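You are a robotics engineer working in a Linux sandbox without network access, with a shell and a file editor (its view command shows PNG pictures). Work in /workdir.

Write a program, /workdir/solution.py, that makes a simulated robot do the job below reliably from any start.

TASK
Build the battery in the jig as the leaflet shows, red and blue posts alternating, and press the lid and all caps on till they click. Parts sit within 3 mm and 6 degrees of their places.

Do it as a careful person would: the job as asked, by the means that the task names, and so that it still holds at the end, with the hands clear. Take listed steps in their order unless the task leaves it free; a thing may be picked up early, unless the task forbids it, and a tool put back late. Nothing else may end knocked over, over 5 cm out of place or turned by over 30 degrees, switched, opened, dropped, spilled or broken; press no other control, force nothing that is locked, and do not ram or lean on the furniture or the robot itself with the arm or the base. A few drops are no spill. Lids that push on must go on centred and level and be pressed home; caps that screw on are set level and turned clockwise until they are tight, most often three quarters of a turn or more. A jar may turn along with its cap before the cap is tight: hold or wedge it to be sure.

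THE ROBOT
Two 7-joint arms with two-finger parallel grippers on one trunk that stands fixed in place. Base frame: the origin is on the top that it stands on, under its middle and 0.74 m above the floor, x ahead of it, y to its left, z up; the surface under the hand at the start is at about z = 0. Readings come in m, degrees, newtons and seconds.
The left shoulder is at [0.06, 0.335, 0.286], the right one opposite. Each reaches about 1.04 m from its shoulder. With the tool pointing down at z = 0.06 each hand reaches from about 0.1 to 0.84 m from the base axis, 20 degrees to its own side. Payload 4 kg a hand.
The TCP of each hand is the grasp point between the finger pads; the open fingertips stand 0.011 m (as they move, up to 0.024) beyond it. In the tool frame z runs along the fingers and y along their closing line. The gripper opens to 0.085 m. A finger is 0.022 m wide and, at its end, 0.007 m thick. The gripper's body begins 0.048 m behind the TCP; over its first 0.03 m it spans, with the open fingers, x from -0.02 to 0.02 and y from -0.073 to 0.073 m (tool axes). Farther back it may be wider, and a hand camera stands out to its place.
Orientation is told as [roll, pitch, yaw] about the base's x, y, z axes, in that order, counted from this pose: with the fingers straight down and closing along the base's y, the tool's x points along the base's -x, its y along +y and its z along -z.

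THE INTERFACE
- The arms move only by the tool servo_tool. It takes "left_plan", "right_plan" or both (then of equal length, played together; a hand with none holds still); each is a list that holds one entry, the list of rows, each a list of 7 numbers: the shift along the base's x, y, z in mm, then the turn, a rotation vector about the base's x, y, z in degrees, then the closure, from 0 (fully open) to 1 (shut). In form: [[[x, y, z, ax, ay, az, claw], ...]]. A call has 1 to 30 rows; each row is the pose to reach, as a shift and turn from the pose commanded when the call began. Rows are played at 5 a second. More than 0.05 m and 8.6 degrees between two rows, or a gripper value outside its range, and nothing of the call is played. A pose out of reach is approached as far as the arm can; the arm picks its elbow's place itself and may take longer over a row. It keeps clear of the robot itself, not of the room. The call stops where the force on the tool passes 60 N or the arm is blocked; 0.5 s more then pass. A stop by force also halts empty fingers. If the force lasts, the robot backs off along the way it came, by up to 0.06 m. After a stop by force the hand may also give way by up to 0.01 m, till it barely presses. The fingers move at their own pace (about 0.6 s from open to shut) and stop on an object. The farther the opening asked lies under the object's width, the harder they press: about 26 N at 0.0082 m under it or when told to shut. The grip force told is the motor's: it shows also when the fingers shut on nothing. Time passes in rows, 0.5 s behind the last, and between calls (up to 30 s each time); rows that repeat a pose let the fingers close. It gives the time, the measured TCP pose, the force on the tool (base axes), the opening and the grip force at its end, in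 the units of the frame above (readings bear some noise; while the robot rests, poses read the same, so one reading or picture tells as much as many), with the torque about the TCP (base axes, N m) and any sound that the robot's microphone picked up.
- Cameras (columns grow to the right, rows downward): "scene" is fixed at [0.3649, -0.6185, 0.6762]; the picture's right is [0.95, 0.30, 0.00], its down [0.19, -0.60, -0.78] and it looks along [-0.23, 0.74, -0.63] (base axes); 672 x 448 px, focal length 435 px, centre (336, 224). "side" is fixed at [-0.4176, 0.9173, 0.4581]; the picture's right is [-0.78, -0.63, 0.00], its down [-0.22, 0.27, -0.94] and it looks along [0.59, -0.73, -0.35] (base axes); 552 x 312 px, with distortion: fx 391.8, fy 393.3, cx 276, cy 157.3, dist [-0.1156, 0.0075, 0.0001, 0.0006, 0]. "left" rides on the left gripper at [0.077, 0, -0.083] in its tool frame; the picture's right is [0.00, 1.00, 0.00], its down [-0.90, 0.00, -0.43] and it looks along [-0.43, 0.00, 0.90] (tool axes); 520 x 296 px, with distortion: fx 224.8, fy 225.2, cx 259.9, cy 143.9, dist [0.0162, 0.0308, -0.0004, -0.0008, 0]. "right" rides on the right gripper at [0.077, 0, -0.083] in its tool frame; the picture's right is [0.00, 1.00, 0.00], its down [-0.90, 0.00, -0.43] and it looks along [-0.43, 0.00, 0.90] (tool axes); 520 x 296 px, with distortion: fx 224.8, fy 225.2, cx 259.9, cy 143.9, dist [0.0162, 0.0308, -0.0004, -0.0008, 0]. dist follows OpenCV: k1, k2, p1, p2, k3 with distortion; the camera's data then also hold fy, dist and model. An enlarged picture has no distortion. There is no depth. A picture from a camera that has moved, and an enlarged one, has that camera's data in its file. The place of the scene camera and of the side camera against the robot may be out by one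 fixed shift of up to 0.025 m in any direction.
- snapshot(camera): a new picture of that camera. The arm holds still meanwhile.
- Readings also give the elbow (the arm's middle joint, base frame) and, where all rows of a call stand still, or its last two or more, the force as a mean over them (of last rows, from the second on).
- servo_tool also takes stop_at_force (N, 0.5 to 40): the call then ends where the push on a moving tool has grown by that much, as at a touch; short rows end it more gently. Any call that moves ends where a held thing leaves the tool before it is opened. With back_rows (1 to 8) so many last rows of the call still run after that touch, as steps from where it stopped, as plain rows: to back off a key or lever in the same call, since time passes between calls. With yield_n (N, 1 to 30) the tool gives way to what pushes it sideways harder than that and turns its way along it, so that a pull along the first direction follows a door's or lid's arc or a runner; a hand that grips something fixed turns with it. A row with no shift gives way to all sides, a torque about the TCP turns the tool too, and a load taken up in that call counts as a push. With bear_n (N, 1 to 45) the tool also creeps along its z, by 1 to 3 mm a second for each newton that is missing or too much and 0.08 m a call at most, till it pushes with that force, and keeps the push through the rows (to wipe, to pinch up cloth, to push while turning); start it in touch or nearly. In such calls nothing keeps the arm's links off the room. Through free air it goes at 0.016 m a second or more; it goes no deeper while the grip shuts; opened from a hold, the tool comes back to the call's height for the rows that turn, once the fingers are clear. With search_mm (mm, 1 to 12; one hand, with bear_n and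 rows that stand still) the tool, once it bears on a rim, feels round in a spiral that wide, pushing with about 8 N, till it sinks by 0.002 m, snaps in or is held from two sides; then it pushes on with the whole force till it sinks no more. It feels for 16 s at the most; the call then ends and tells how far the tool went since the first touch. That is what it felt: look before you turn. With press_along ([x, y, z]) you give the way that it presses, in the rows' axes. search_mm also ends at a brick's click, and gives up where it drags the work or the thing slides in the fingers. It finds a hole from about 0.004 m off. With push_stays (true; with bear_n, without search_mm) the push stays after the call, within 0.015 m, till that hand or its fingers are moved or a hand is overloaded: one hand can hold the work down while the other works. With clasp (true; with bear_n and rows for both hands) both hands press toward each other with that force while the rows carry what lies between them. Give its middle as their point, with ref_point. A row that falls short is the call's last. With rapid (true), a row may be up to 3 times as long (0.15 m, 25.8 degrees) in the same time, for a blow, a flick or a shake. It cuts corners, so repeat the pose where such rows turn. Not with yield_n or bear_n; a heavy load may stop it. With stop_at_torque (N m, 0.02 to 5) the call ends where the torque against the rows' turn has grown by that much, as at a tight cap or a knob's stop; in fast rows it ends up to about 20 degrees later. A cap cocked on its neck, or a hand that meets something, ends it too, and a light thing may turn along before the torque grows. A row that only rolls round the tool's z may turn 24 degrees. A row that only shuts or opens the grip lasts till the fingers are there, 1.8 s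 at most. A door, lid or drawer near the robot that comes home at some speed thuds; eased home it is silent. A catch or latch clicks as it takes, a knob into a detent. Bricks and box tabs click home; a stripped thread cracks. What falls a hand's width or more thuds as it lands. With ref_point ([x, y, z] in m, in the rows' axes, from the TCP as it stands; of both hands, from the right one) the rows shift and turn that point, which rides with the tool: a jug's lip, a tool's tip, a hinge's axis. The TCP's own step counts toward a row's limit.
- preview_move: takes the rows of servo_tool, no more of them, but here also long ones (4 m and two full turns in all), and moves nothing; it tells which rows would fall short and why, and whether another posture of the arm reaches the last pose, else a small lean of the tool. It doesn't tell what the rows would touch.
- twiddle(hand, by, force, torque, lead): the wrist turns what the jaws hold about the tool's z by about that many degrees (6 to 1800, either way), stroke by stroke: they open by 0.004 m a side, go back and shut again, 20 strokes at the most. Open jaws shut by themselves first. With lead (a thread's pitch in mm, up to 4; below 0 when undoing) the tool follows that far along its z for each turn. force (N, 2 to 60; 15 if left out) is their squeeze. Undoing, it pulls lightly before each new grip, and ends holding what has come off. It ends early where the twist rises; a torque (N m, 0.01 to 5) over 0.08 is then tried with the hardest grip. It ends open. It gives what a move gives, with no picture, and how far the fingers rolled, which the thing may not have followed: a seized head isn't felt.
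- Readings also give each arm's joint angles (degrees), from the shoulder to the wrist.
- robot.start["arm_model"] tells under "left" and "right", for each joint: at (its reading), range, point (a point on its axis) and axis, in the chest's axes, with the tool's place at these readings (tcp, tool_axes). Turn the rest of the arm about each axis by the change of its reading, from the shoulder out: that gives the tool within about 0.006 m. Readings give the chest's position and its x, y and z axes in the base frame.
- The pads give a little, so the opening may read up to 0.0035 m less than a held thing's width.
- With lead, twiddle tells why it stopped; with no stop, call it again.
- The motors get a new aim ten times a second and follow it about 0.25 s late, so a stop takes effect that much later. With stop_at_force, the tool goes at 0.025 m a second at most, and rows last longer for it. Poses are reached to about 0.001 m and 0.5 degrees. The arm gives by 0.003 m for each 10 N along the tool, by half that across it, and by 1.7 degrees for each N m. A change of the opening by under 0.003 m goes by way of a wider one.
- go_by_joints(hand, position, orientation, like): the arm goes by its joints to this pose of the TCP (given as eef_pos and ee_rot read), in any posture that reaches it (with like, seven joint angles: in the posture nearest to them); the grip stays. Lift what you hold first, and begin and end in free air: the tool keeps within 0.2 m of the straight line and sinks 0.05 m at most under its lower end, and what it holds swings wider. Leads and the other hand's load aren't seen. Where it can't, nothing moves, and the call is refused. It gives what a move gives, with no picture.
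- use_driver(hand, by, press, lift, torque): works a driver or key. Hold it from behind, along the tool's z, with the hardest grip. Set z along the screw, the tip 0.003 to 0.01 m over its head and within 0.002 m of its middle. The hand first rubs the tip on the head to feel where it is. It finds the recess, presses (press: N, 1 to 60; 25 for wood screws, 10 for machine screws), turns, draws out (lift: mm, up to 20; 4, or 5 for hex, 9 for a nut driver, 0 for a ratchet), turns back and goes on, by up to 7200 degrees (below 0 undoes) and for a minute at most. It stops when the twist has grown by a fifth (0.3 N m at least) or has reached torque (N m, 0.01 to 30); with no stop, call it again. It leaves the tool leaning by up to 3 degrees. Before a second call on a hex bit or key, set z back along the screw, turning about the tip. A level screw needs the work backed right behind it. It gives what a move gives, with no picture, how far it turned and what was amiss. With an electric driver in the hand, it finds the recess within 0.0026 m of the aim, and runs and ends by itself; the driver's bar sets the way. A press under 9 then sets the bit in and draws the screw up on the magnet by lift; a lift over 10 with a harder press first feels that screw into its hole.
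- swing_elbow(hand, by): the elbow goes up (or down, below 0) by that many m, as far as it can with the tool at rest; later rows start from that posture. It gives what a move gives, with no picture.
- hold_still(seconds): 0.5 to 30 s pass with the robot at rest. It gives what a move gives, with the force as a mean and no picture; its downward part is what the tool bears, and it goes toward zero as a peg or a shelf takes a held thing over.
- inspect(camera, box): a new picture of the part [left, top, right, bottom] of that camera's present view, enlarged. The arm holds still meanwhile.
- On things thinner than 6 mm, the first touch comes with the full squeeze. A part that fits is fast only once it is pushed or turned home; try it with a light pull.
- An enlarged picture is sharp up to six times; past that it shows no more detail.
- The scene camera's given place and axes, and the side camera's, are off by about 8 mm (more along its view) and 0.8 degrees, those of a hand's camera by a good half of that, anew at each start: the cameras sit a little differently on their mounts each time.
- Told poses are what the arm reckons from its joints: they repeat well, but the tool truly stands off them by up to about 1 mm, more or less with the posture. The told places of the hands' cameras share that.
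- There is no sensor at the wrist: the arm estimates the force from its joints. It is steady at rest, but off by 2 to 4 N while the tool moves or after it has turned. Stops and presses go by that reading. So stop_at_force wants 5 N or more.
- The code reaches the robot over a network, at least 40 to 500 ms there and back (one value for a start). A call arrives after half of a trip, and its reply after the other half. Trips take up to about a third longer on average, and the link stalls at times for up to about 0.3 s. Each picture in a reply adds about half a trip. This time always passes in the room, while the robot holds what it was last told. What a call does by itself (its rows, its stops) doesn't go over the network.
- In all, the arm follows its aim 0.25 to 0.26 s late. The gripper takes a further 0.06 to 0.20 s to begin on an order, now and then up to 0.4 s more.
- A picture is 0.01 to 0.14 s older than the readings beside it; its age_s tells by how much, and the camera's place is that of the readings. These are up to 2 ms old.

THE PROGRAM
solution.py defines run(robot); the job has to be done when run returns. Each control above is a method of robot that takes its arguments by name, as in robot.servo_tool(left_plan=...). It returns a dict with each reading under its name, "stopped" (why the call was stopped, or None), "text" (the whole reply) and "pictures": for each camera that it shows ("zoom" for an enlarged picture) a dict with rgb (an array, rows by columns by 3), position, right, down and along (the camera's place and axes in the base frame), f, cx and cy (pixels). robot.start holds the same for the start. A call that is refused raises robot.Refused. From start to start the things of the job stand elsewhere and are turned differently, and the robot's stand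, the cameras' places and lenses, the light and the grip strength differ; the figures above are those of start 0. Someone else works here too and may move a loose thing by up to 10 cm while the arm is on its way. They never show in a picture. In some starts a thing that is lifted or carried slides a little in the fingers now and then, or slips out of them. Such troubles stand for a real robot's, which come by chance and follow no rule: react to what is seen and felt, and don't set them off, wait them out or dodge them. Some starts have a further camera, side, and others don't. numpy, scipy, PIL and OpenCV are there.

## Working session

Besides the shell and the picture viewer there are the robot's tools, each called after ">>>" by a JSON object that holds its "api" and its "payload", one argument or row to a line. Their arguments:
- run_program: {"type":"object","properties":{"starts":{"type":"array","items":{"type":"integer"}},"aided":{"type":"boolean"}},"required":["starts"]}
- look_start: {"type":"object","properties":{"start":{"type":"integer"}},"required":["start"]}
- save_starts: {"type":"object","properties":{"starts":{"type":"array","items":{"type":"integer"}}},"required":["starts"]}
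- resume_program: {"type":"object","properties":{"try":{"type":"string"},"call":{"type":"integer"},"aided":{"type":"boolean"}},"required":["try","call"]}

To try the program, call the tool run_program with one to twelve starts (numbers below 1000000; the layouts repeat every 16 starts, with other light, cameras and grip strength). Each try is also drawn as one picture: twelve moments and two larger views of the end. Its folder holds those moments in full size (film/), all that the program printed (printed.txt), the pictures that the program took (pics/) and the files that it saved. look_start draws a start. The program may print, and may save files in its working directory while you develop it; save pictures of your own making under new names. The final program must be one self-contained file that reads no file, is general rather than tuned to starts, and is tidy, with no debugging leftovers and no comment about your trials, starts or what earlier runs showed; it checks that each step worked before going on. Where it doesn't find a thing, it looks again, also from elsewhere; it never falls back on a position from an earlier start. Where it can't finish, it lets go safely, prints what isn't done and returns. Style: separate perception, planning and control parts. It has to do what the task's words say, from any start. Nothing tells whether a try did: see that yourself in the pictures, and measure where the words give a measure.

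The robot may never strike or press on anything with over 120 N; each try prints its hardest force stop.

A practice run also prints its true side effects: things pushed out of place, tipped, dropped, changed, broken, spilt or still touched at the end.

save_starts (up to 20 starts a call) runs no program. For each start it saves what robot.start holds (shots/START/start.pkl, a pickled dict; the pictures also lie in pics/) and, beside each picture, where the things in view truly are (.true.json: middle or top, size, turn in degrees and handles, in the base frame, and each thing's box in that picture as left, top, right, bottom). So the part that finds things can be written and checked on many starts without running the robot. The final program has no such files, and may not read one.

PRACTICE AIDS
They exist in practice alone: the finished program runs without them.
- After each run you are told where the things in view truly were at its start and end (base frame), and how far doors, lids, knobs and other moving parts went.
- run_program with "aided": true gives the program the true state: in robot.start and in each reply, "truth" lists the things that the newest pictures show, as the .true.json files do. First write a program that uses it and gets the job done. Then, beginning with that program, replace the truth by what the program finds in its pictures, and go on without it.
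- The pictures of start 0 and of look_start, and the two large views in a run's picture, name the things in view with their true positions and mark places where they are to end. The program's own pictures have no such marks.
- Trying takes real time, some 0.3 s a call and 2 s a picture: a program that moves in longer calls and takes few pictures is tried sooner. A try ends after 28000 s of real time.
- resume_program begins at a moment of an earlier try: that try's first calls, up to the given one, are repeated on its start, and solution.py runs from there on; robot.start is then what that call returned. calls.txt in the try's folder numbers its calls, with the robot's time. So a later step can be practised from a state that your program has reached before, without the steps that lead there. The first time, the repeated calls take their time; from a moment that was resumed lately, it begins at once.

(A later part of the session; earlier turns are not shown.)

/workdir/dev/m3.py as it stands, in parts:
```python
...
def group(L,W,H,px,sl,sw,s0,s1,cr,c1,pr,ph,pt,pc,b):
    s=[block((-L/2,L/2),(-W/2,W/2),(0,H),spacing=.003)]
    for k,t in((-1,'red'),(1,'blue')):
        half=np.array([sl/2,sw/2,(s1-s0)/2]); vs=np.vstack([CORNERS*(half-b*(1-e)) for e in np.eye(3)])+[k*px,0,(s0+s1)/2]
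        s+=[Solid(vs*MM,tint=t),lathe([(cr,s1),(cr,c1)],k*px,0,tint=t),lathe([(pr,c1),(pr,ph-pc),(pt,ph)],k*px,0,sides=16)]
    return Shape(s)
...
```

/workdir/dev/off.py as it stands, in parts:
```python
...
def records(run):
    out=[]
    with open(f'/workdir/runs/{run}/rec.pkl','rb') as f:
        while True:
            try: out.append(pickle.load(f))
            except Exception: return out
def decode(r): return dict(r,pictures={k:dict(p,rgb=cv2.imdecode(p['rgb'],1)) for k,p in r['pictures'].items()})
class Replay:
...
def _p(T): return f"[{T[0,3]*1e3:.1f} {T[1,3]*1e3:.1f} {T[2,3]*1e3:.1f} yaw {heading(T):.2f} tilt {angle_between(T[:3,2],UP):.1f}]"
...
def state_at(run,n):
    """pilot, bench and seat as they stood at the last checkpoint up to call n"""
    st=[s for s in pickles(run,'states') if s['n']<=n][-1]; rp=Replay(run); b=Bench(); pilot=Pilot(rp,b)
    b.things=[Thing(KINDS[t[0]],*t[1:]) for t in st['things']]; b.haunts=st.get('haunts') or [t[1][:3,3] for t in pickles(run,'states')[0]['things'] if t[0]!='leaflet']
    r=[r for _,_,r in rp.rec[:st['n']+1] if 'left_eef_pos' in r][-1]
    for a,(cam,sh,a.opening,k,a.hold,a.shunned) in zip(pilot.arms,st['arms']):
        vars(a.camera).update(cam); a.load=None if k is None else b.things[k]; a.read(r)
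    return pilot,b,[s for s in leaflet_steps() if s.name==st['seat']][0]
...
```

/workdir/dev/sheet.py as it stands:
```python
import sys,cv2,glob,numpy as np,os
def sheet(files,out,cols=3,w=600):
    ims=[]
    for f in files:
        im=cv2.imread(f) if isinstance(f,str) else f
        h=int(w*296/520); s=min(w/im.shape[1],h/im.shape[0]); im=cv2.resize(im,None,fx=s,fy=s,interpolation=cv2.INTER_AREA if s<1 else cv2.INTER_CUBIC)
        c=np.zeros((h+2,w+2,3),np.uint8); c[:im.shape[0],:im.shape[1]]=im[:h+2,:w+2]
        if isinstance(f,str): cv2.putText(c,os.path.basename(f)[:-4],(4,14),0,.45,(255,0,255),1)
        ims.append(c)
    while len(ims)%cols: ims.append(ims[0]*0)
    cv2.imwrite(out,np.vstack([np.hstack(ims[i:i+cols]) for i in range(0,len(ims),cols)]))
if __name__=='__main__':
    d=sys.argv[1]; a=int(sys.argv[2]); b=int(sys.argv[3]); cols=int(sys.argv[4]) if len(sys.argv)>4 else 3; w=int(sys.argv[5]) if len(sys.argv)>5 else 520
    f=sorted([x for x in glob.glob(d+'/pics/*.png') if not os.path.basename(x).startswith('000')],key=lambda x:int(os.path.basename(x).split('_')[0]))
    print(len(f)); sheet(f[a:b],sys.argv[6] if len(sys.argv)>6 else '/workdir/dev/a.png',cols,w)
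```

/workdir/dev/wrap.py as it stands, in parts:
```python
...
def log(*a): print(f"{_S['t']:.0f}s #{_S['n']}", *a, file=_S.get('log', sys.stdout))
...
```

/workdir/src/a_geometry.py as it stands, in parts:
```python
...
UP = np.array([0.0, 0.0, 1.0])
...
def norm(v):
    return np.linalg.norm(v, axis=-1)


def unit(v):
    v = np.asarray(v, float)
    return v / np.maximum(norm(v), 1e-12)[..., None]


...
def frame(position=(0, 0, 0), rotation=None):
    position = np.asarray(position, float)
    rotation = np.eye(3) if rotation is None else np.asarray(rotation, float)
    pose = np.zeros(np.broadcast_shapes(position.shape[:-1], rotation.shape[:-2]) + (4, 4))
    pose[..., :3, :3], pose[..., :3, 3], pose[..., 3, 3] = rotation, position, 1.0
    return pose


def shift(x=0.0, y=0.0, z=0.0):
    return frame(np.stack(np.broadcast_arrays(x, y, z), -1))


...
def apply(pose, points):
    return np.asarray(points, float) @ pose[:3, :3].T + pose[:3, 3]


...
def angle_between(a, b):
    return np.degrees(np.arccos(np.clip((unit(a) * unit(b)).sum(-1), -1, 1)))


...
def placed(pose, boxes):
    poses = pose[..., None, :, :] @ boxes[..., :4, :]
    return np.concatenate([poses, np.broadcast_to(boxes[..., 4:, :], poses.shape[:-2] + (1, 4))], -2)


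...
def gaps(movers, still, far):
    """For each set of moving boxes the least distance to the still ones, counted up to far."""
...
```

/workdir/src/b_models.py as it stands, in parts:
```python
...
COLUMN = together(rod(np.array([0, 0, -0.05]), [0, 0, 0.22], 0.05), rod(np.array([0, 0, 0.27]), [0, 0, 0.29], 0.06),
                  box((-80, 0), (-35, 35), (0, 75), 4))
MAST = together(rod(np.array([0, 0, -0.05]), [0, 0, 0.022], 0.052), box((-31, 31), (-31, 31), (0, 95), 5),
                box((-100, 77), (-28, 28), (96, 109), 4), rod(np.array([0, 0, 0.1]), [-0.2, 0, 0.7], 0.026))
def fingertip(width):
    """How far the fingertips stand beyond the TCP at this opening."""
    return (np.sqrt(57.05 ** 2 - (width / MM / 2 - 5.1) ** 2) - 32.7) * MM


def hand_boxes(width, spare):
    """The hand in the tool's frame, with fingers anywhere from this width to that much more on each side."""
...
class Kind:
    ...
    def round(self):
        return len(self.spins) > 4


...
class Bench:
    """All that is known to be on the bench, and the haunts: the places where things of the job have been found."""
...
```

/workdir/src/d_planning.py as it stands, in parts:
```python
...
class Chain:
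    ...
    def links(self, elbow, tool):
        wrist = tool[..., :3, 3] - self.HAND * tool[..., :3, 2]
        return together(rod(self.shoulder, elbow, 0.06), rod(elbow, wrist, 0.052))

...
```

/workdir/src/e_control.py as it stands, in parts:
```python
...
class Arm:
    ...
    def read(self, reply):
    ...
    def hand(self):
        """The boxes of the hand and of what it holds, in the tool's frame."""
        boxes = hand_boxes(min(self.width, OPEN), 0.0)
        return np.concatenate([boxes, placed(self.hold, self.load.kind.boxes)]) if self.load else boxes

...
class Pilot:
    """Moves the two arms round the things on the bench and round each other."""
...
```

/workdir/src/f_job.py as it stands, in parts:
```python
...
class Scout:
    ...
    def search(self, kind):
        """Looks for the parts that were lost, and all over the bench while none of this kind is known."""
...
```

```bash
cd /workdir && cat dev/off.py; cat dev/lg.sh; sed -n 1,75p src/b_models.py
```

```text
# offline helpers on top of the final modules
import sys,os,pickle,time,glob,json
sys.path.insert(0,'/workdir/dev')
for _f in sorted(glob.glob('/workdir/src/*.py')): exec(compile(open(_f).read(),_f,'exec'))
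from sheet import sheet
np.set_printoptions(precision=4,suppress=True,linewidth=170)
NONE=np.zeros((0,5,4))
def old_views(run):
    ps=pickle.load(open(f'/workdir/runs/{run}/pics.pkl','rb')); cams={}; out=[]
    for p in ps:
        if p['cam'] not in('left','right'): continue
        tool=p['tool'] if 'tool' in p else frame(p['read'][p['cam']+'_eef_pos'],Rotation.from_euler('xyz',p['read'][p['cam']+'_ee_rot'],degrees=True).as_matrix()@np.diag([-1.,1,-1]))
        w=p['read'][p['cam']+'_grip_width'] if 'read' in p else .085
        c=cams.setdefault(p['cam'],Camera(p,tool)); v=View(p,c,tool,placed(tool,hand_boxes(w,0.)[:6])); v.tag=p['tag']; v.tool=tool; v.width=w; out.append(v)
    return out,cams
def overlay(v,items,scale=2,boxes=NONE):
    im=cv2.resize(v.rgb[...,::-1],None,fx=scale,fy=scale,interpolation=cv2.INTER_CUBIC)
    for sh,T in items:
        P,O,m=match_edges(sh,T,v,boxes,.6*MM); px=v.pixel_size(T[:3,3])
        for p,k in zip(v.project(P),m):
            cv2.circle(im,tuple(np.round(((p+.5)*scale-.5)*8).astype(int)),9,(255,255,0) if abs(k)<max(.3*MM,1.2*px) else (255,0,255),-1,cv2.LINE_AA,3)
    return im
def records(run):
    out=[]
    with open(f'/workdir/runs/{run}/rec.pkl','rb') as f:
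        while True:
            try: out.append(pickle.load(f))
            except Exception: return out
def decode(r): return dict(r,pictures={k:dict(p,rgb=cv2.imdecode(p['rgb'],1)) for k,p in r['pictures'].items()})
class Replay:
    class Refused(Exception): pass
    def __init__(s,run): s.rec=records(run); s.start=decode(s.rec[0][2]); s.i=0
    def __getattr__(s,name):
        def call(**kw):
            s.i+=1; n,k,r=s.rec[s.i]; assert n==name,(s.i,n,name)
            if 'refused' in r: raise s.Refused(r['refused'])
            return decode(r)
        return call
def rec_views(run):
    """all views of a run, with the logged mounts"""
    rp=Replay(run); bench=Bench(); pilot=Pilot(rp,bench); vs=[]
    for i,(n,kw,r) in enumerate(rp.rec):
        if 'left_eef_pos' in r:
            for a in pilot.arms: a.read(r)
        if n=='inspect':
            a=pilot.arms[kw['camera']=='right']
            v=View(decode(r)['pictures']['zoom'],a.camera,a.tool,np.concatenate([a.body(len(FINGERS)),pilot.other(a).body()])); v.n=i; v.tool=a.tool; v.width=a.width; v.wide=kw['box'][2]-kw['box'][0]>=519; vs.append(v)
    for l in open(f'/workdir/runs/{run}/log.txt'):
        if ' calibrate [' in l:
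            for a,m in zip(pilot.arms,eval(l[l.index('['):l.rindex(']')+1].replace('array','np.array'))): a.camera.mount=m*1e-3
    return vs,pilot,bench
def _p(T): return f"[{T[0,3]*1e3:.1f} {T[1,3]*1e3:.1f} {T[2,3]*1e3:.1f} yaw {heading(T):.2f} tilt {angle_between(T[:3,2],UP):.1f}]"
def calibrated(run):
    """views of an old survey run, calibrated (cached)"""
    vs,pilot,bench=rec_views(run); cams=[a.camera for a in pilot.arms]; fn=f'/workdir/runs/{run}/cal.pkl'
    for c in cams: balance_colours([v for v in vs if v.wide and v.camera is c][:9])
    if not os.path.exists(fn):
        W=[v for v in vs if v.wide]
        for c in cams: c.mount=np.zeros(6); mount_by_fingers([v for v in W if v.camera is c],W[0].width)
        f=find_case(W)
        for reach in (0.008,0.003): f=fit(CASE.shape,level(f.pose[:3,3]*[1,1,0],heading(f.pose)),vs,np.concatenate([MAST,placed(f.pose,CASE.boxes[-5:])]),reach,ON_BENCH,cameras=cams)
        pickle.dump((f.pose,[c.mount for c in cams]),open(fn,'wb'))
    pose,ms=pickle.load(open(fn,'rb'))
    for c,m in zip(cams,ms): c.mount=m
    bench.add(CASE,pose); return vs,pilot,bench
def tri(obs):
    A=np.zeros((3,3));b=np.zeros(3)
    for v,uv in obs:
        d=v.rays(np.array([uv],float))[0];M=np.eye(3)-np.outer(d,d);A+=M;b+=M@v.eye
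    X=np.linalg.solve(A,b); return X,[round(float(norm(v.project(X)-uv)),1) for v,uv in obs]
KINDS={k.name:k for k in [CASE,RACK_SLOT,LINK_TRAY,CAP_TRAY,LEAFLET]+PARTS}
def loaded(run,fixed=('case','rack','link tray','cap tray','leaflet','lid','plate group')):
    import re
    vs,pilot,bench=rec_views(run)
    for a in pilot.arms: balance_colours([v for v in vs if v.wide and v.camera is a.camera][:9])
    for a in re.findall(r' add (.*?) \[(\S+) (\S+) (\S+) yaw (\S+) tilt (\S+)\]',open(f'/workdir/runs/{run}/log.txt').read()):
        if a[0] in fixed: bench.add(KINDS[a[0]],level(np.array(a[1:4],float)*1e-3,float(a[4])))
    if run.startswith('012'):
        fn=f'/workdir/runs/{run}/cal.pkl'; case=bench.all(CASE)[0]
        if not os.path.exists(fn):
            R=records(run)
            for a in pilot.arms: mount_by_fingers([v for v in vs if v.wide and v.camera is a.camera][:9],vs[0].width)
            Scout(pilot,bench).calibrate(case,[v for v in vs if R[v.n][1]['box'][2]-R[v.n][1]['box'][0]>190]); print(_p(case.pose))
            pickle.dump((case.pose,[a.camera.mount for a in pilot.arms]),open(fn,'wb'))
        case.pose,ms=pickle.load(open(fn,'rb'))
        for a,m in zip(pilot.arms,ms): a.camera.mount=m
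    return {v.n:v for v in vs},pilot,bench
def crop(im,v,point,r=130,scale=2):
    c=np.clip(v.project(point)*scale,[r*1.75,r],np.array(im.shape[1::-1])-[r*1.75,r]).astype(int); w=int(r*1.75)
    im=im[c[1]-r:c[1]+r,c[0]-w:c[0]+w].copy(); cv2.putText(im,str(v.n),(4,20),0,.7,(255,0,255),2); return im
def pickles(run,name):
    out=[]
    with open(f'/workdir/runs/{run}/{name}.pkl','rb') as f:
        while True:
            try: out.append(pickle.load(f))
            except Exception: return out
def state_at(run,n):
    """pilot, bench and seat as they stood at the last checkpoint up to call n"""
    st=[s for s in pickles(run,'states') if s['n']<=n][-1]; rp=Replay(run); b=Bench(); pilot=Pilot(rp,b)
    b.things=[Thing(KINDS[t[0]],*t[1:]) for t in st['things']]; b.haunts=st.get('haunts') or [t[1][:3,3] for t in pickles(run,'states')[0]['things'] if t[0]!='leaflet']
    r=[r for _,_,r in rp.rec[:st['n']+1] if 'left_eef_pos' in r][-1]
    for a,(cam,sh,a.opening,k,a.hold,a.shunned) in zip(pilot.arms,st['arms']):
        vars(a.camera).update(cam); a.load=None if k is None else b.things[k]; a.read(r)
    return pilot,b,[s for s in leaflet_steps() if s.name==st['seat']][0]
def refits(run):
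    V,pilot,_=loaded(run)
    for n,i,held,things,a,k,r in pickles(run,'fits'):
        b=Bench(); b.things=[Thing(KINDS[t[0]],*t[1:]) for t in things]; yield V[n],b,b.things[i],held,a,k,r
def marks(v,b,th,pose,tag=''):
    P,_,m=match_edges(th.kind.shape,pose,v,b.screens(th),.6*MM,b.backdrop(th.kind,th)); im=v.rgb[...,::-1].copy()
    for p,k in zip(v.project(P),m): cv2.circle(im,tuple(np.round(p).astype(int)),1,(255,255,0) if abs(k)<max(.55*MM,1.2*v.pixel_size(th.middle)) else (255,0,255),-1)
    cv2.putText(im,f'{tag} {v.n}',(4,20),0,.6,(255,0,255),2); return im
#!/bin/bash
# lg.sh RUN FROM_PATTERN TO_PATTERN [max lines]
grep -v " go \|swing_elbow\| advance " /workdir/runs/$1/log.txt | awk "/$2/{p=1} p{print} p&&/$3/{exit}" | sed 's/stopped in row \([0-9]*\) ([a-z]* hand): the force on the tool changed.*/TOUCH\1/; s/  */ /g; s/\[ /[/g; s/__init__ //' | cut -c1-${W:-200} | head -${4:-40}
# ======================================================================================================
# Models of the robot and of the things (sizes in mm)
# ======================================================================================================

OPEN = 0.085
COLUMN = together(rod(np.array([0, 0, -0.05]), [0, 0, 0.22], 0.05), rod(np.array([0, 0, 0.27]), [0, 0, 0.29], 0.06),
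                  box((-80, 0), (-35, 35), (0, 75), 4))
MAST = together(rod(np.array([0, 0, -0.05]), [0, 0, 0.022], 0.052), box((-31, 31), (-31, 31), (0, 95), 5),
                box((-100, 77), (-28, 28), (96, 109), 4), rod(np.array([0, 0, 0.1]), [-0.2, 0, 0.7], 0.026))


def fingertip(width):
    """How far the fingertips stand beyond the TCP at this opening."""
    return (np.sqrt(57.05 ** 2 - (width / MM / 2 - 5.1) ** 2) - 32.7) * MM


def hand_boxes(width, spare):
    """The hand in the tool's frame, with fingers anywhere from this width to that much more on each side."""
    tip, inner = fingertip(width) / MM, width / MM / 2
    outer = inner + spare / MM
    knuckle = outer + 31
    linkage = np.maximum(knuckle, 69)
    fingers = [piece for s in (-1, 1) for piece in (
        box((-11, 11), (s * inner, s * (outer + 7.5)), (tip - 38, tip), 0.6),
        box((-11, 11), (s * inner, s * (outer + 13.5)), (tip - 42, tip - 6.5), 0.8),
        box((-18, 18), (s * inner, s * knuckle), (-90, tip - 42), 2))]
    return together(
        *fingers,
        box((-20, 20), (-(knuckle + linkage) / 2, (knuckle + linkage) / 2), (-90, tip - 56), 2),
        box((-20, 20), (-linkage, linkage), (-102, tip - 74), 3),
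        box((-55, -35), (-17, 17), (-124, -82), 3),
        box((36, 100), (-14, 14), (-122, -79), 4),
        box((36, 73), (-42, 42), (-160, -138), 8),
        rod(np.array([0, 0, -0.25]), [0, 0, -0.118], 0.04),
        rod(np.array([0, 0, -0.31]), [0, 0, -0.26], 0.048))


def pads(width):
    """How the fingers look to the hand's camera."""
    tip, inner = fingertip(width) / MM, width / MM / 2
    corner = [(6.6 + 4.2 * np.cos(a), tip - 4.2 + 4.2 * np.sin(a)) for a in np.arange(7) * np.pi / 12]
    side = [(10.8, tip - 37), *corner]
    pad = np.array([(s * x, inner + y, z) for x, z in side for s in (-1, 1) for y in (-0.1, 6.7)]) * MM
    return Shape([solid for s in (-1, 1) for solid in (
        Solid(pad * [1, s, 1], tint='black', creases=False, spacing=MM),
        block((-9, 9), (s * (inner + 2), s * (inner + 14)), (tip - 60, tip - 6), tint='black', spacing=None))])


OPEN_HAND, SHUT_HAND = hand_boxes(OPEN, 0.0), hand_boxes(0.0, 0.0)
FINGERS = OPEN_HAND[:6]


@dataclass
class Pinch:
    """Where pads can hold a part: the frame's y is the closing line, the patch its half size in x and z (mm)."""

    pose: np.ndarray
    width: float
    patch: tuple
    cost: float = 0.0


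@dataclass(eq=False)
class Kind:
    """A sort of thing.

    Marks are its coloured spots, spins its symmetries and rests its poses on the bench. It is free of its seat
    when lifted by the rise. If it has a press (N), it clicks home under that, and the button is a place for it.
    """

    name: str
    shape: Shape
    boxes: np.ndarray = None
    count: int = 1
    marks: dict = field(default_factory=dict)
```

```bash
cd /workdir && cat > dev/t22.py <<'EOF'
from off import *
from off import _p
run='029_start64'
R=records(run)
for n in (516,517,518,524,525,526):
    nm,kw,r=R[n]; print(n,nm,r['right_eef_pos'],r['right_joint angles'],r['right_elbow'],'L',r['left_eef_pos'],r['left_joint angles'],r['left_elbow'])
print([l for l in R[525][2]['text'].split('\n') if 'reach' in l])
pilot,b,seat=state_at(run,525)
L,Rr=pilot.arms
body=L.body()
h=placed(Rr.tool,Rr.hand())
for dz in (0,0.005,0.02,0.05):
    T=Rr.tool@shift(z=-dz)
    allb=np.concatenate([placed(T,Rr.hand()),Rr.chain.links(Rr.elbow,T)])
    print(dz,np.array([[gaps(allb[None,i:i+1],body[j:j+1],0.2)[0] for j in range(5)] for i in range(8,len(allb))]).round(3).tolist())
print(_p(Rr.tool),Rr.tool[:3,:3])
EOF
cd dev && python3 t22.py; cd ..; grep -h "would meet the other" runs/0[12]*/log.txt | cut -c1-80 | wc -l;  grep -l "would meet the other" runs/0[12]*/log.txt
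```

```text
516 servo_tool [0.1158, 0.1346, 0.072] [108.5, 37.6, 23.6, 108.5, -0.2, 30.2, -67.3] [-0.0161, -0.0829, 0.6179] L [0.2897, 0.7284, 0.3493] [-36.3, 22.1, 37.1, 74.7, -13.0, 87.4, -137.9] [0.187, 0.431, 0.6738]
517 servo_tool [0.2082, 0.2118, 0.1769] [98.4, 49.8, 39.1, 63.1, -15.8, 80.9, -110.3] [0.0191, -0.0083, 0.5541] L [0.2897, 0.7284, 0.3493] [-36.3, 22.1, 37.1, 74.6, -13.0, 87.4, -137.9] [0.187, 0.431, 0.6738]
518 swing_elbow [0.2082, 0.2116, 0.1772] [93.0, 47.7, 26.3, 62.7, -6.4, 79.8, -116.5] [0.0501, -0.017, 0.5669] L [0.2897, 0.7284, 0.3493] [-36.3, 22.1, 37.1, 74.7, -13.0, 87.4, -137.9] [0.187, 0.431, 0.6738]
524 servo_tool [0.2065, 0.2131, 0.1451] [85.1, 53.0, 4.0, 56.6, 13.1, 85.0, -130.1] [0.0942, 0.005, 0.5389] L [0.2897, 0.7284, 0.3493] [-36.3, 22.1, 37.2, 74.7, -13.0, 87.4, -137.9] [0.187, 0.431, 0.6738]
525 servo_tool [0.2037, 0.2154, 0.1521] [85.3, 53.0, 4.0, 55.4, 13.0, 86.2, -130.0] [0.093, 0.0051, 0.5391] L [0.2898, 0.7283, 0.3493] [-36.3, 22.1, 37.2, 74.7, -13.0, 87.4, -137.9] [0.187, 0.431, 0.6738]
526 servo_tool [0.2039, 0.2153, 0.1521] [85.3, 53.0, 4.0, 55.4, 13.0, 86.3, -130.0] [0.093, 0.0051, 0.5391] L [0.2898, 0.7284, 0.3493] [-36.3, 22.1, 37.2, 74.7, -13.0, 87.4, -137.9] [0.187, 0.431, 0.6738]
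['right hand out of reach, approached as far as the arm can: row 1 (row 1: the arm would meet the other arm; short by 0.005 m and 0.0 degrees)']
0 [[0.037, 0.026, 0.15, 0.031, 0.2], [0.127, 0.107, 0.2, 0.108, 0.2], [0.123, 0.091, 0.2, 0.088, 0.2], [0.057, 0.022, 0.18, -0.013, 0.2], [0.098, 0.03, 0.2, -0.037, 0.174], [0.2, 0.2, 0.2, 0.2, 0.2], [0.13, 0.055, 0.2, -0.041, 0.17]]
0.005 [[0.037, 0.023, 0.153, 0.028, 0.2], [0.127, 0.106, 0.2, 0.105, 0.2], [0.124, 0.09, 0.2, 0.086, 0.2], [0.057, 0.022, 0.183, -0.014, 0.2], [0.102, 0.033, 0.2, -0.038, 0.169], [0.2, 0.2, 0.2, 0.2, 0.2], [0.134, 0.059, 0.2, -0.042, 0.166]]
0.02 [[0.037, 0.016, 0.163, 0.018, 0.2], [0.127, 0.1, 0.2, 0.099, 0.2], [0.125, 0.088, 0.2, 0.08, 0.2], [0.057, 0.022, 0.193, -0.019, 0.2], [0.112, 0.041, 0.2, -0.04, 0.156], [0.2, 0.2, 0.2, 0.2, 0.2], [0.146, 0.07, 0.2, -0.044, 0.153]]
0.05 [[0.037, 0.005, 0.185, 0.004, 0.2], [0.127, 0.093, 0.2, 0.087, 0.2], [0.132, 0.087, 0.2, 0.067, 0.2], [0.062, 0.022, 0.2, -0.027, 0.19], [0.135, 0.06, 0.2, -0.042, 0.131], [0.2, 0.2, 0.2, 0.2, 0.2], [0.171, 0.093, 0.2, -0.046, 0.128]]
[203.7 215.4 152.1 yaw -44.70 tilt 158.5] [[ 0.6613 -0.7095  0.2432]
 [-0.6545 -0.7043 -0.2751]
 [ 0.3665  0.0227 -0.9301]]
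34
runs/024_start33/log.txt
runs/028_start57/log.txt
runs/029_start64/log.txt
```

View /workdir/runs/029_start64/film.png

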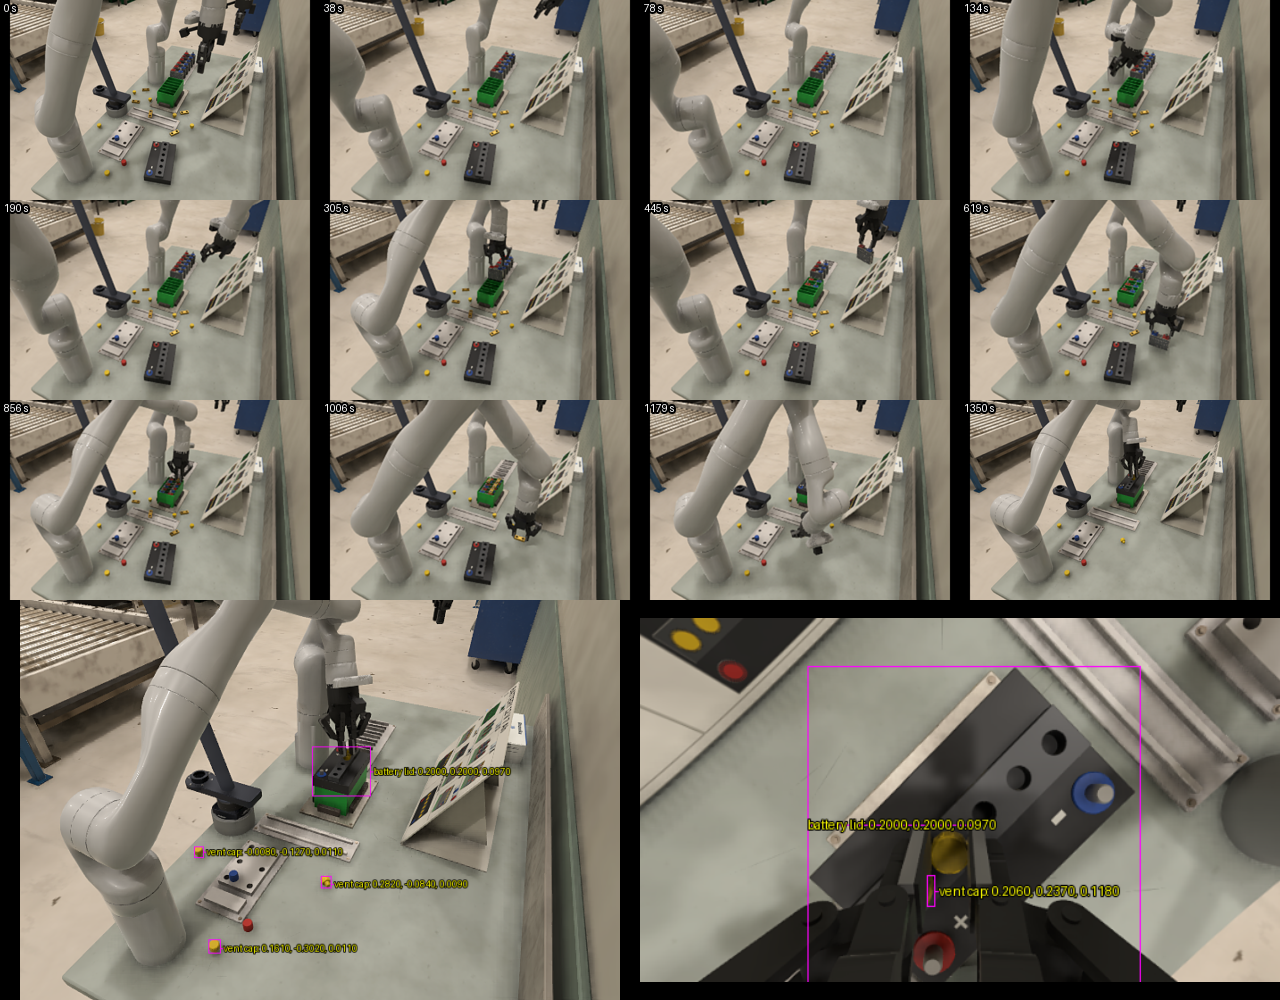

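```bash
cd /workdir && awk '/DONE cell link 5-6/{p=1} p' runs/029_start67/log.txt | grep -v advance | cut -c1-190 | awk '{k=$3 $4 $5 $6 $7 $8; if(k!=last) print; last=k}' | head -40; grep -n "finds no way" runs/02[5-9]*/log.txt | grep -v start67 | cut -c1-100
```

```text
705s #294 fill DONE cell link 5-6 clicks 0 cpu 8.4
705s #294 take right cell link [16.2 -225.2 5.0 yaw 172.1 tilt 180.0] w 16 lean 45 in tool [ 3.8  0.  33.1]
723s #296 go right [-44.9 -216.5 61.1 yaw -8.0 tilt 134.9] q [ 160   44    5  125   11   55 -172] cpu 3.4
723s #297   refit  cell link sup 0.99 [15.8 -223.1 5.0 yaw 171.9 tilt 179.8] moved [-0.4  2.1 -0. ] [-0.1 -0.2  0.2] 
729s #299 set_fingers 0.0 -> 16.0 F [0.5, 0.2, -1.0] 
732s #300 put right seat [177.9 -76.0 90.3 yaw 90.0 tilt 180.0] lean 45
739s #301 __init__ TROUBLE the right arm finds no way 
739s #301 put right bench [300.0 195.2 9.0 yaw 180.0 tilt 180.0] lean 45
754s #302 __init__ TROUBLE the right arm finds no way 
754s #302 put right bench [260.0 -584.8 9.0 yaw 45.0 tilt 180.0] lean 45
770s #303 __init__ TROUBLE the right arm finds no way 
770s #303 put right bench [260.0 -584.8 9.0 yaw -0.0 tilt 180.0] lean 45
785s #304 __init__ TROUBLE the right arm finds no way 
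785s #304 put right bench [260.0 -584.8 9.0 yaw -90.0 tilt 180.0] lean 45
785s #304 __init__ TROUBLE the right arm finds no way 
785s #304 put right bench [260.0 -584.8 9.0 yaw -135.0 tilt 180.0] lean 45
785s #304 __init__ TROUBLE the right arm finds no way 
785s #304 put right bench [260.0 -584.8 9.0 yaw -45.0 tilt 180.0] lean 45
785s #304 __init__ TROUBLE the right arm finds no way 
785s #304 put right seat [177.9 -76.0 90.3 yaw 90.0 tilt 180.0] lean 45
785s #304 __init__ TROUBLE the right arm finds no way 
785s #304 put right bench [300.0 195.2 9.0 yaw 180.0 tilt 180.0] lean 45
785s #304 __init__ TROUBLE the right arm finds no way 
785s #304 put right bench [260.0 -584.8 9.0 yaw 45.0 tilt 180.0] lean 45
785s #304 __init__ TROUBLE the right arm finds no way 
785s #304 put right bench [260.0 -584.8 9.0 yaw -0.0 tilt 180.0] lean 45
785s #304 __init__ TROUBLE the right arm finds no way 
785s #304 put right bench [260.0 -584.8 9.0 yaw -90.0 tilt 180.0] lean 45
785s #304 __init__ TROUBLE the right arm finds no way 
785s #304 put right bench [260.0 -584.8 9.0 yaw -135.0 tilt 180.0] lean 45
785s #304 __init__ TROUBLE the right arm finds no way 
785s #304 put right bench [260.0 -584.8 9.0 yaw -45.0 tilt 180.0] lean 45
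785s #304 __init__ TROUBLE the right arm finds no way 
785s #304 put right seat [177.9 -76.0 90.3 yaw 90.0 tilt 180.0] lean 45
785s #304 __init__ TROUBLE the right arm finds no way 
785s #304 put right bench [300.0 195.2 9.0 yaw 180.0 tilt 180.0] lean 45
785s #304 __init__ TROUBLE the right arm finds no way 
785s #304 put right bench [260.0 -584.8 9.0 yaw 45.0 tilt 180.0] lean 45
785s #304 __init__ TROUBLE the right arm finds no way 
785s #304 put right bench [260.0 -584.8 9.0 yaw -0.0 tilt 180.0] lean 45
runs/025_start35/log.txt:255:507s #253 __init__ TROUBLE the right arm finds no way 
runs/025_start35/log.txt:467:903s #440 __init__ TROUBLE the right arm finds no way 
runs/027_start53/log.txt:614:1293s #613 __init__ TROUBLE the right arm finds no way 
runs/027_start69/log.txt:544:1077s #519 __init__ TROUBLE the right arm finds no way 
runs/028_start51/log.txt:466:1052s #448 __init__ TROUBLE the right arm finds no way 
runs/029_start70/log.txt:212:415s #215 __init__ TROUBLE the right arm finds no way 
runs/029_start70/log.txt:215:415s #215 __init__ TROUBLE the right arm finds no way 
runs/029_start70/log.txt:218:415s #215 __init__ TROUBLE the right arm finds no way 
runs/029_start70/log.txt:221:415s #215 __init__ TROUBLE the right arm finds no way 
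runs/029_start70/log.txt:238:488s #230 __init__ TROUBLE the right arm finds no way 
runs/029_start70/log.txt:241:488s #230 __init__ TROUBLE the right arm finds no way 
runs/029_start70/log.txt:244:488s #230 __init__ TROUBLE the right arm finds no way 
```

View /workdir/runs/029_start67/film.png

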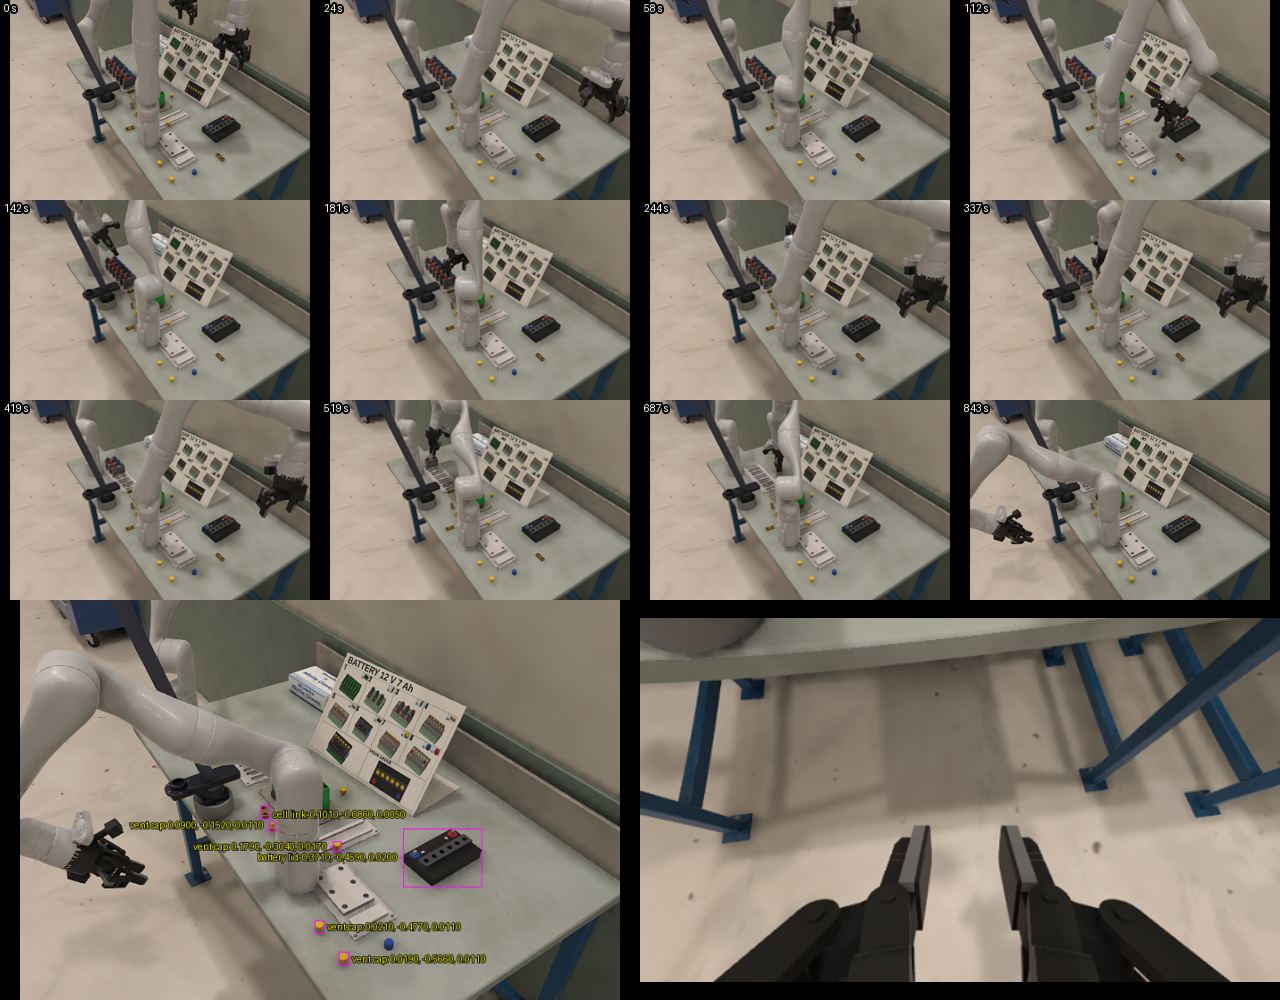

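```bash
cd /workdir && cat > dev/t23.py <<'EOF'
from off import *
from off import _p
import subprocess,re
runs=subprocess.getoutput("grep -l 'would meet the robot' /workdir/runs/0[12]*/log.txt").split()
ev=[]
for fn in runs:
    run=fn.split('/')[-2]; R=records(run); rp=Replay.__new__(Replay); rp.start=decode(R[0][2]); pilot=Pilot(rp,Bench())
    for n,(nm,kw,r) in enumerate(R):
        if "would meet the robot" in r.get('text','') and nm=='servo_tool':
            a=pilot.arms['right_plan' in kw]; a.read(r); ev.append((run,n,a.side,a.tool,a.width,a.chain.shoulder,re.search(r'short by (\S+) m',r['text']).group(1)))
pickle.dump(ev,open('/tmp/ev.pkl','wb'))
for run,n,side,T,w,sh,short in ev:
    H=placed(T,hand_boxes(w,0.)); col=placed(frame(sh*[1,1,0]),COLUMN); O=np.concatenate([col,MAST])
    G=np.array([[gaps(H[None,i:i+1],O[j:j+1],0.1)[0] for j in range(len(O))] for i in range(len(H))])
    i,j=np.unravel_index(G.argmin(),G.shape); tip=apply(T,[0,0,fingertip(w)])-sh*[1,1,0]
    print(run,n,side,f'w {w*1e3:.0f} gap {G.min()*1e3:.1f} hand {i} obst {j} tip r {norm(tip[:2])*1e3:.0f} az {np.degrees(np.arctan2(tip[1],tip[0])):.0f} z {tip[2]*1e3:.0f} lean {angle_between(T[:3,2],-UP):.0f} yradial {abs(T[:2,1]@unit(tip[:2])):.2f} short {short}')
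EOF
cd dev && python3 t23.py | awk '!/029_start70/ || NR%3==0'
```

```text
018_start15 439 left w 41 gap 1.0 hand 0 obst 3 tip r 380 az -93 z 21 lean 30 yradial 0.45 short 0.004
019_start21 403 right w 21 gap 1.8 hand 4 obst 3 tip r 312 az 88 z 24 lean 60 yradial 0.46 short 0.005
025_start37 490 right w 20 gap 2.6 hand 4 obst 3 tip r 314 az 87 z 25 lean 60 yradial 0.41 short 0.005
025_start37 494 right w 20 gap 1.7 hand 4 obst 3 tip r 314 az 88 z 25 lean 60 yradial 0.41 short 0.006
025_start37 498 right w 20 gap 1.9 hand 4 obst 3 tip r 312 az 88 z 25 lean 60 yradial 0.42 short 0.005
025_start37 502 right w 20 gap 1.7 hand 4 obst 3 tip r 313 az 88 z 24 lean 60 yradial 0.41 short 0.006
025_start37 506 right w 20 gap 1.9 hand 4 obst 3 tip r 313 az 88 z 25 lean 60 yradial 0.41 short 0.005
025_start37 510 right w 20 gap 2.0 hand 4 obst 3 tip r 313 az 88 z 25 lean 60 yradial 0.41 short 0.006
025_start37 514 right w 20 gap 1.6 hand 4 obst 3 tip r 313 az 88 z 24 lean 60 yradial 0.41 short 0.006
025_start37 518 right w 20 gap 2.2 hand 4 obst 3 tip r 312 az 87 z 24 lean 60 yradial 0.42 short 0.005
025_start37 522 right w 20 gap 1.9 hand 4 obst 3 tip r 312 az 88 z 24 lean 60 yradial 0.41 short 0.004
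025_start37 526 right w 20 gap 2.2 hand 4 obst 3 tip r 315 az 88 z 26 lean 60 yradial 0.41 short 0.004
025_start37 530 right w 20 gap 1.9 hand 4 obst 3 tip r 315 az 88 z 26 lean 60 yradial 0.41 short 0.004
025_start37 534 right w 20 gap 2.1 hand 4 obst 3 tip r 313 az 88 z 26 lean 60 yradial 0.41 short 0.006
025_start37 538 right w 20 gap 1.6 hand 4 obst 3 tip r 314 az 88 z 24 lean 60 yradial 0.41 short 0.006
025_start37 542 right w 20 gap 1.8 hand 4 obst 3 tip r 313 az 88 z 25 lean 60 yradial 0.41 short 0.006
025_start37 546 right w 20 gap 1.8 hand 4 obst 3 tip r 313 az 88 z 24 lean 60 yradial 0.41 short 0.005
025_start37 550 right w 20 gap 1.8 hand 4 obst 3 tip r 312 az 88 z 25 lean 60 yradial 0.42 short 0.006
025_start37 554 right w 20 gap 2.4 hand 4 obst 3 tip r 312 az 87 z 26 lean 60 yradial 0.42 short 0.006
025_start37 558 right w 20 gap 2.1 hand 4 obst 3 tip r 312 az 88 z 25 lean 60 yradial 0.41 short 0.005
025_start37 562 right w 20 gap 2.1 hand 4 obst 3 tip r 314 az 88 z 26 lean 60 yradial 0.41 short 0.004
025_start37 566 right w 20 gap 2.1 hand 4 obst 3 tip r 312 az 88 z 25 lean 60 yradial 0.41 short 0.005
025_start37 570 right w 20 gap 2.3 hand 4 obst 3 tip r 313 az 88 z 25 lean 60 yradial 0.42 short 0.006
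025_start37 574 right w 20 gap 2.2 hand 4 obst 3 tip r 314 az 88 z 26 lean 60 yradial 0.42 short 0.007
025_start37 578 right w 20 gap 1.7 hand 4 obst 3 tip r 313 az 88 z 25 lean 60 yradial 0.42 short 0.007
025_start37 582 right w 20 gap 1.8 hand 4 obst 3 tip r 312 az 88 z 25 lean 60 yradial 0.42 short 0.005
025_start37 586 right w 20 gap 2.1 hand 4 obst 3 tip r 313 az 88 z 25 lean 60 yradial 0.42 short 0.005
025_start37 590 right w 20 gap 1.9 hand 4 obst 3 tip r 313 az 88 z 24 lean 60 yradial 0.41 short 0.006
025_start37 594 right w 20 gap 2.2 hand 4 obst 3 tip r 312 az 87 z 24 lean 60 yradial 0.41 short 0.005
025_start37 598 right w 20 gap 2.7 hand 4 obst 3 tip r 314 az 87 z 26 lean 60 yradial 0.42 short 0.003
025_start37 602 right w 20 gap 2.5 hand 4 obst 3 tip r 312 az 87 z 25 lean 60 yradial 0.41 short 0.006
025_start37 606 right w 20 gap 1.7 hand 4 obst 3 tip r 313 az 88 z 25 lean 60 yradial 0.41 short 0.006
029_start70 587 right w 0 gap 6.5 hand 3 obst 0 tip r 64 az 1 z 30 lean 48 yradial 0.64 short 0.004
029_start70 603 right w 0 gap 6.1 hand 0 obst 0 tip r 66 az -4 z 31 lean 60 yradial 0.66 short 0.004
029_start70 616 right w 0 gap 5.9 hand 0 obst 0 tip r 66 az -4 z 30 lean 60 yradial 0.66 short 0.004
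029_start70 632 right w 0 gap 6.5 hand 3 obst 0 tip r 64 az 1 z 30 lean 48 yradial 0.64 short 0.003
029_start70 648 right w 0 gap 6.6 hand 0 obst 0 tip r 65 az -2 z 31 lean 60 yradial 0.47 short 0.004
029_start70 661 right w 0 gap 7.2 hand 0 obst 0 tip r 66 az -2 z 30 lean 60 yradial 0.46 short 0.004
029_start70 677 right w 0 gap 5.9 hand 3 obst 0 tip r 64 az 1 z 30 lean 48 yradial 0.64 short 0.004
029_start70 690 right w 0 gap 6.6 hand 3 obst 0 tip r 64 az 1 z 30 lean 48 yradial 0.64 short 0.004
029_start70 703 right w 0 gap 5.9 hand 3 obst 0 tip r 64 az 1 z 30 lean 48 yradial 0.64 short 0.005
029_start70 718 right w 0 gap 5.8 hand 0 obst 0 tip r 65 az -4 z 31 lean 60 yradial 0.66 short 0.005
```

```bash
cd /workdir && grep -v " go \|swing_elbow\| advance \|refit\|set_fingers\|lower\|find_marked.*\[\]" runs/029_start68/log.txt | awk '/take/{p=1} p' | sed 's/stopped in row.*//; s/  */ /g' | cut -c1-130 | head -50
```

```text
208s #124 take left plate group [170.6 612.2 6.0 yaw -0.6 tilt 0.0] w 53 lean 0 in tool [ 0. 0. 96.3]
253s #129 put left bench [240.0 -63.4 4.0 yaw -135.0 tilt 0.0] lean 0
262s #132 reply [0.4374, 0.1841, 0.3079] F [-2.8, -0.1, 1.0] w 0.0 heard: thud | 
264s #133 __init__ TROUBLE a plate group has slipped out of the fingers 
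408s #204 take left plate group [170.4 564.1 6.0 yaw -0.2 tilt 0.0] w 53 lean 15 in tool [-20.6 0. 93.6]
434s #209 put left bench [480.0 -263.4 4.0 yaw -0.0 tilt 0.0] lean 15
455s #217 take right plate group [480.5 -263.8 0.0 yaw -0.0 tilt 0.0] w 53 lean 0 in tool [ 0. 0. 96.3]
477s #224 reply [0.4797, -0.2662, 0.1395] F [1.4, 0.7, -0.2] w 0.0 
478s #225 __init__ TROUBLE a plate group has slipped out of the fingers 
494s #233 find_marked plate group [0.9] cpu 1.0
494s #233 add plate group [467.8 -264.5 0.0 yaw -0.9 tilt 0.0] 
669s #322 take right plate group [467.8 -264.5 0.0 yaw -0.9 tilt 0.0] w 53 lean 0 in tool [ 0. 0. 96.3]
688s #327 put right seat [199.6 262.6 12.5 yaw -0.1 tilt 0.0] lean 0
701s #332 reply [0.1999, 0.2618, 0.1078] F [-0.2, -1.5, -3.9] w 0.052 
704s #335 fill DONE plate group in cell 1 clicks 0 cpu 80.8
704s #335 take left plate group [170.4 515.5 6.0 yaw 0.1 tilt 0.0] w 53 lean 15 in tool [-20.6 0. 93.6]
739s #343 put left bench [240.0 -64.5 4.0 yaw -45.0 tilt 0.0] lean 15
756s #349 reply [0.2437, -0.0628, 0.0986] F [0.8, 0.0, -0.9] w 0.052 
759s #352 take right plate group [240.0 -65.2 0.0 yaw -45.2 tilt 0.0] w 53 lean 0 in tool [ 0. 0. 96.3]
782s #358 put right seat [199.5 213.4 12.5 yaw -0.1 tilt 0.0] lean 0
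793s #363 reply [0.1999, 0.2118, 0.1081] F [-0.5, -0.7, -2.5] w 0.052 
796s #366 fill DONE plate group in cell 3 clicks 0 cpu 12.8
796s #366 take left plate group [170.4 467.6 6.0 yaw -0.3 tilt 0.0] w 53 lean 30 in tool [-47.7 -0. 85.6]
827s #373 put left bench [240.0 -64.5 4.0 yaw -45.0 tilt 0.0] lean 30
844s #379 reply [0.2412, -0.0641, 0.0984] F [0.3, -0.7, -3.0] w 0.052 
848s #382 take right plate group [240.2 -64.7 0.0 yaw -45.1 tilt 0.0] w 53 lean 0 in tool [-0. -0. 96.3]
871s #389 put right seat [199.5 164.2 12.5 yaw -0.1 tilt 0.0] lean 0
882s #394 reply [0.1999, 0.1638, 0.1083] F [1.7, -1.8, -2.2] w 0.052 
886s #397 fill DONE plate group in cell 5 clicks 0 cpu 10.8
886s #397 take left plate group [170.3 419.7 6.0 yaw -0.1 tilt 0.0] w 53 lean 45 in tool [-64.2 0. 73. ]
908s #404 put left seat [199.6 238.0 12.5 yaw 179.9 tilt 0.0] lean 45
919s #408 put left seat [199.6 238.0 12.5 yaw 179.9 tilt 0.0] lean 22
940s #413 reply [0.2003, 0.239, 0.1794] F [-0.8, 1.4, -3.7] w 0.052 
957s #414 reply [0.2021, 0.2424, 0.1774] F [-7.6, 3.1, 7.2] w 0.052 the left tool went since the first touch: [0.0014, 0.0039, -0.
957s #414 __init__ TROUBLE the part came down on something 
959s #415 put left bench [240.0 -64.5 4.0 yaw 135.0 tilt 0.0] lean 23
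972s #417 put left bench [480.0 -264.5 4.0 yaw 90.0 tilt 0.0] lean 32
994s #424 take right plate group [480.6 -264.8 0.0 yaw 90.2 tilt 0.0] w 53 lean 0 in tool [-0. -0. 96.3]
1015s #431 reply [0.4789, -0.2648, 0.1249] F [-2.3, 1.3, 3.4] w 0.0 
1016s #432 __init__ TROUBLE a plate group has slipped out of the fingers 
1031s #440 find_marked plate group [0.89] cpu 1.4
1031s #440 add plate group [478.9 -263.1 0.0 yaw 89.8 tilt 0.0] 
1268s #532 take right plate group [478.9 -263.1 0.0 yaw 89.8 tilt 0.0] w 53 lean 0 in tool [ 0. 0. 96.3]
1283s #537 reply [0.4782, -0.2632, 0.1295] F [0.9, -0.7, 1.0] w 0.0 
1284s #538 __init__ TROUBLE a plate group has slipped out of the fingers 
1300s #547 find_marked plate group [0.88] cpu 1.3
1300s #547 add plate group [478.0 -261.0 0.0 yaw 89.9 tilt 0.0] 
1533s #640 take right plate group [478.0 -261.0 0.0 yaw 89.9 tilt 0.0] w 53 lean 0 in tool [ 0. 0. 96.3]
1551s #646 put right seat [199.6 238.0 12.5 yaw 179.9 tilt 0.0] lean 0
1564s #651 reply [0.2002, 0.2367, 0.1086] F [-1.1, -0.9, -0.8] w 0.052 
```

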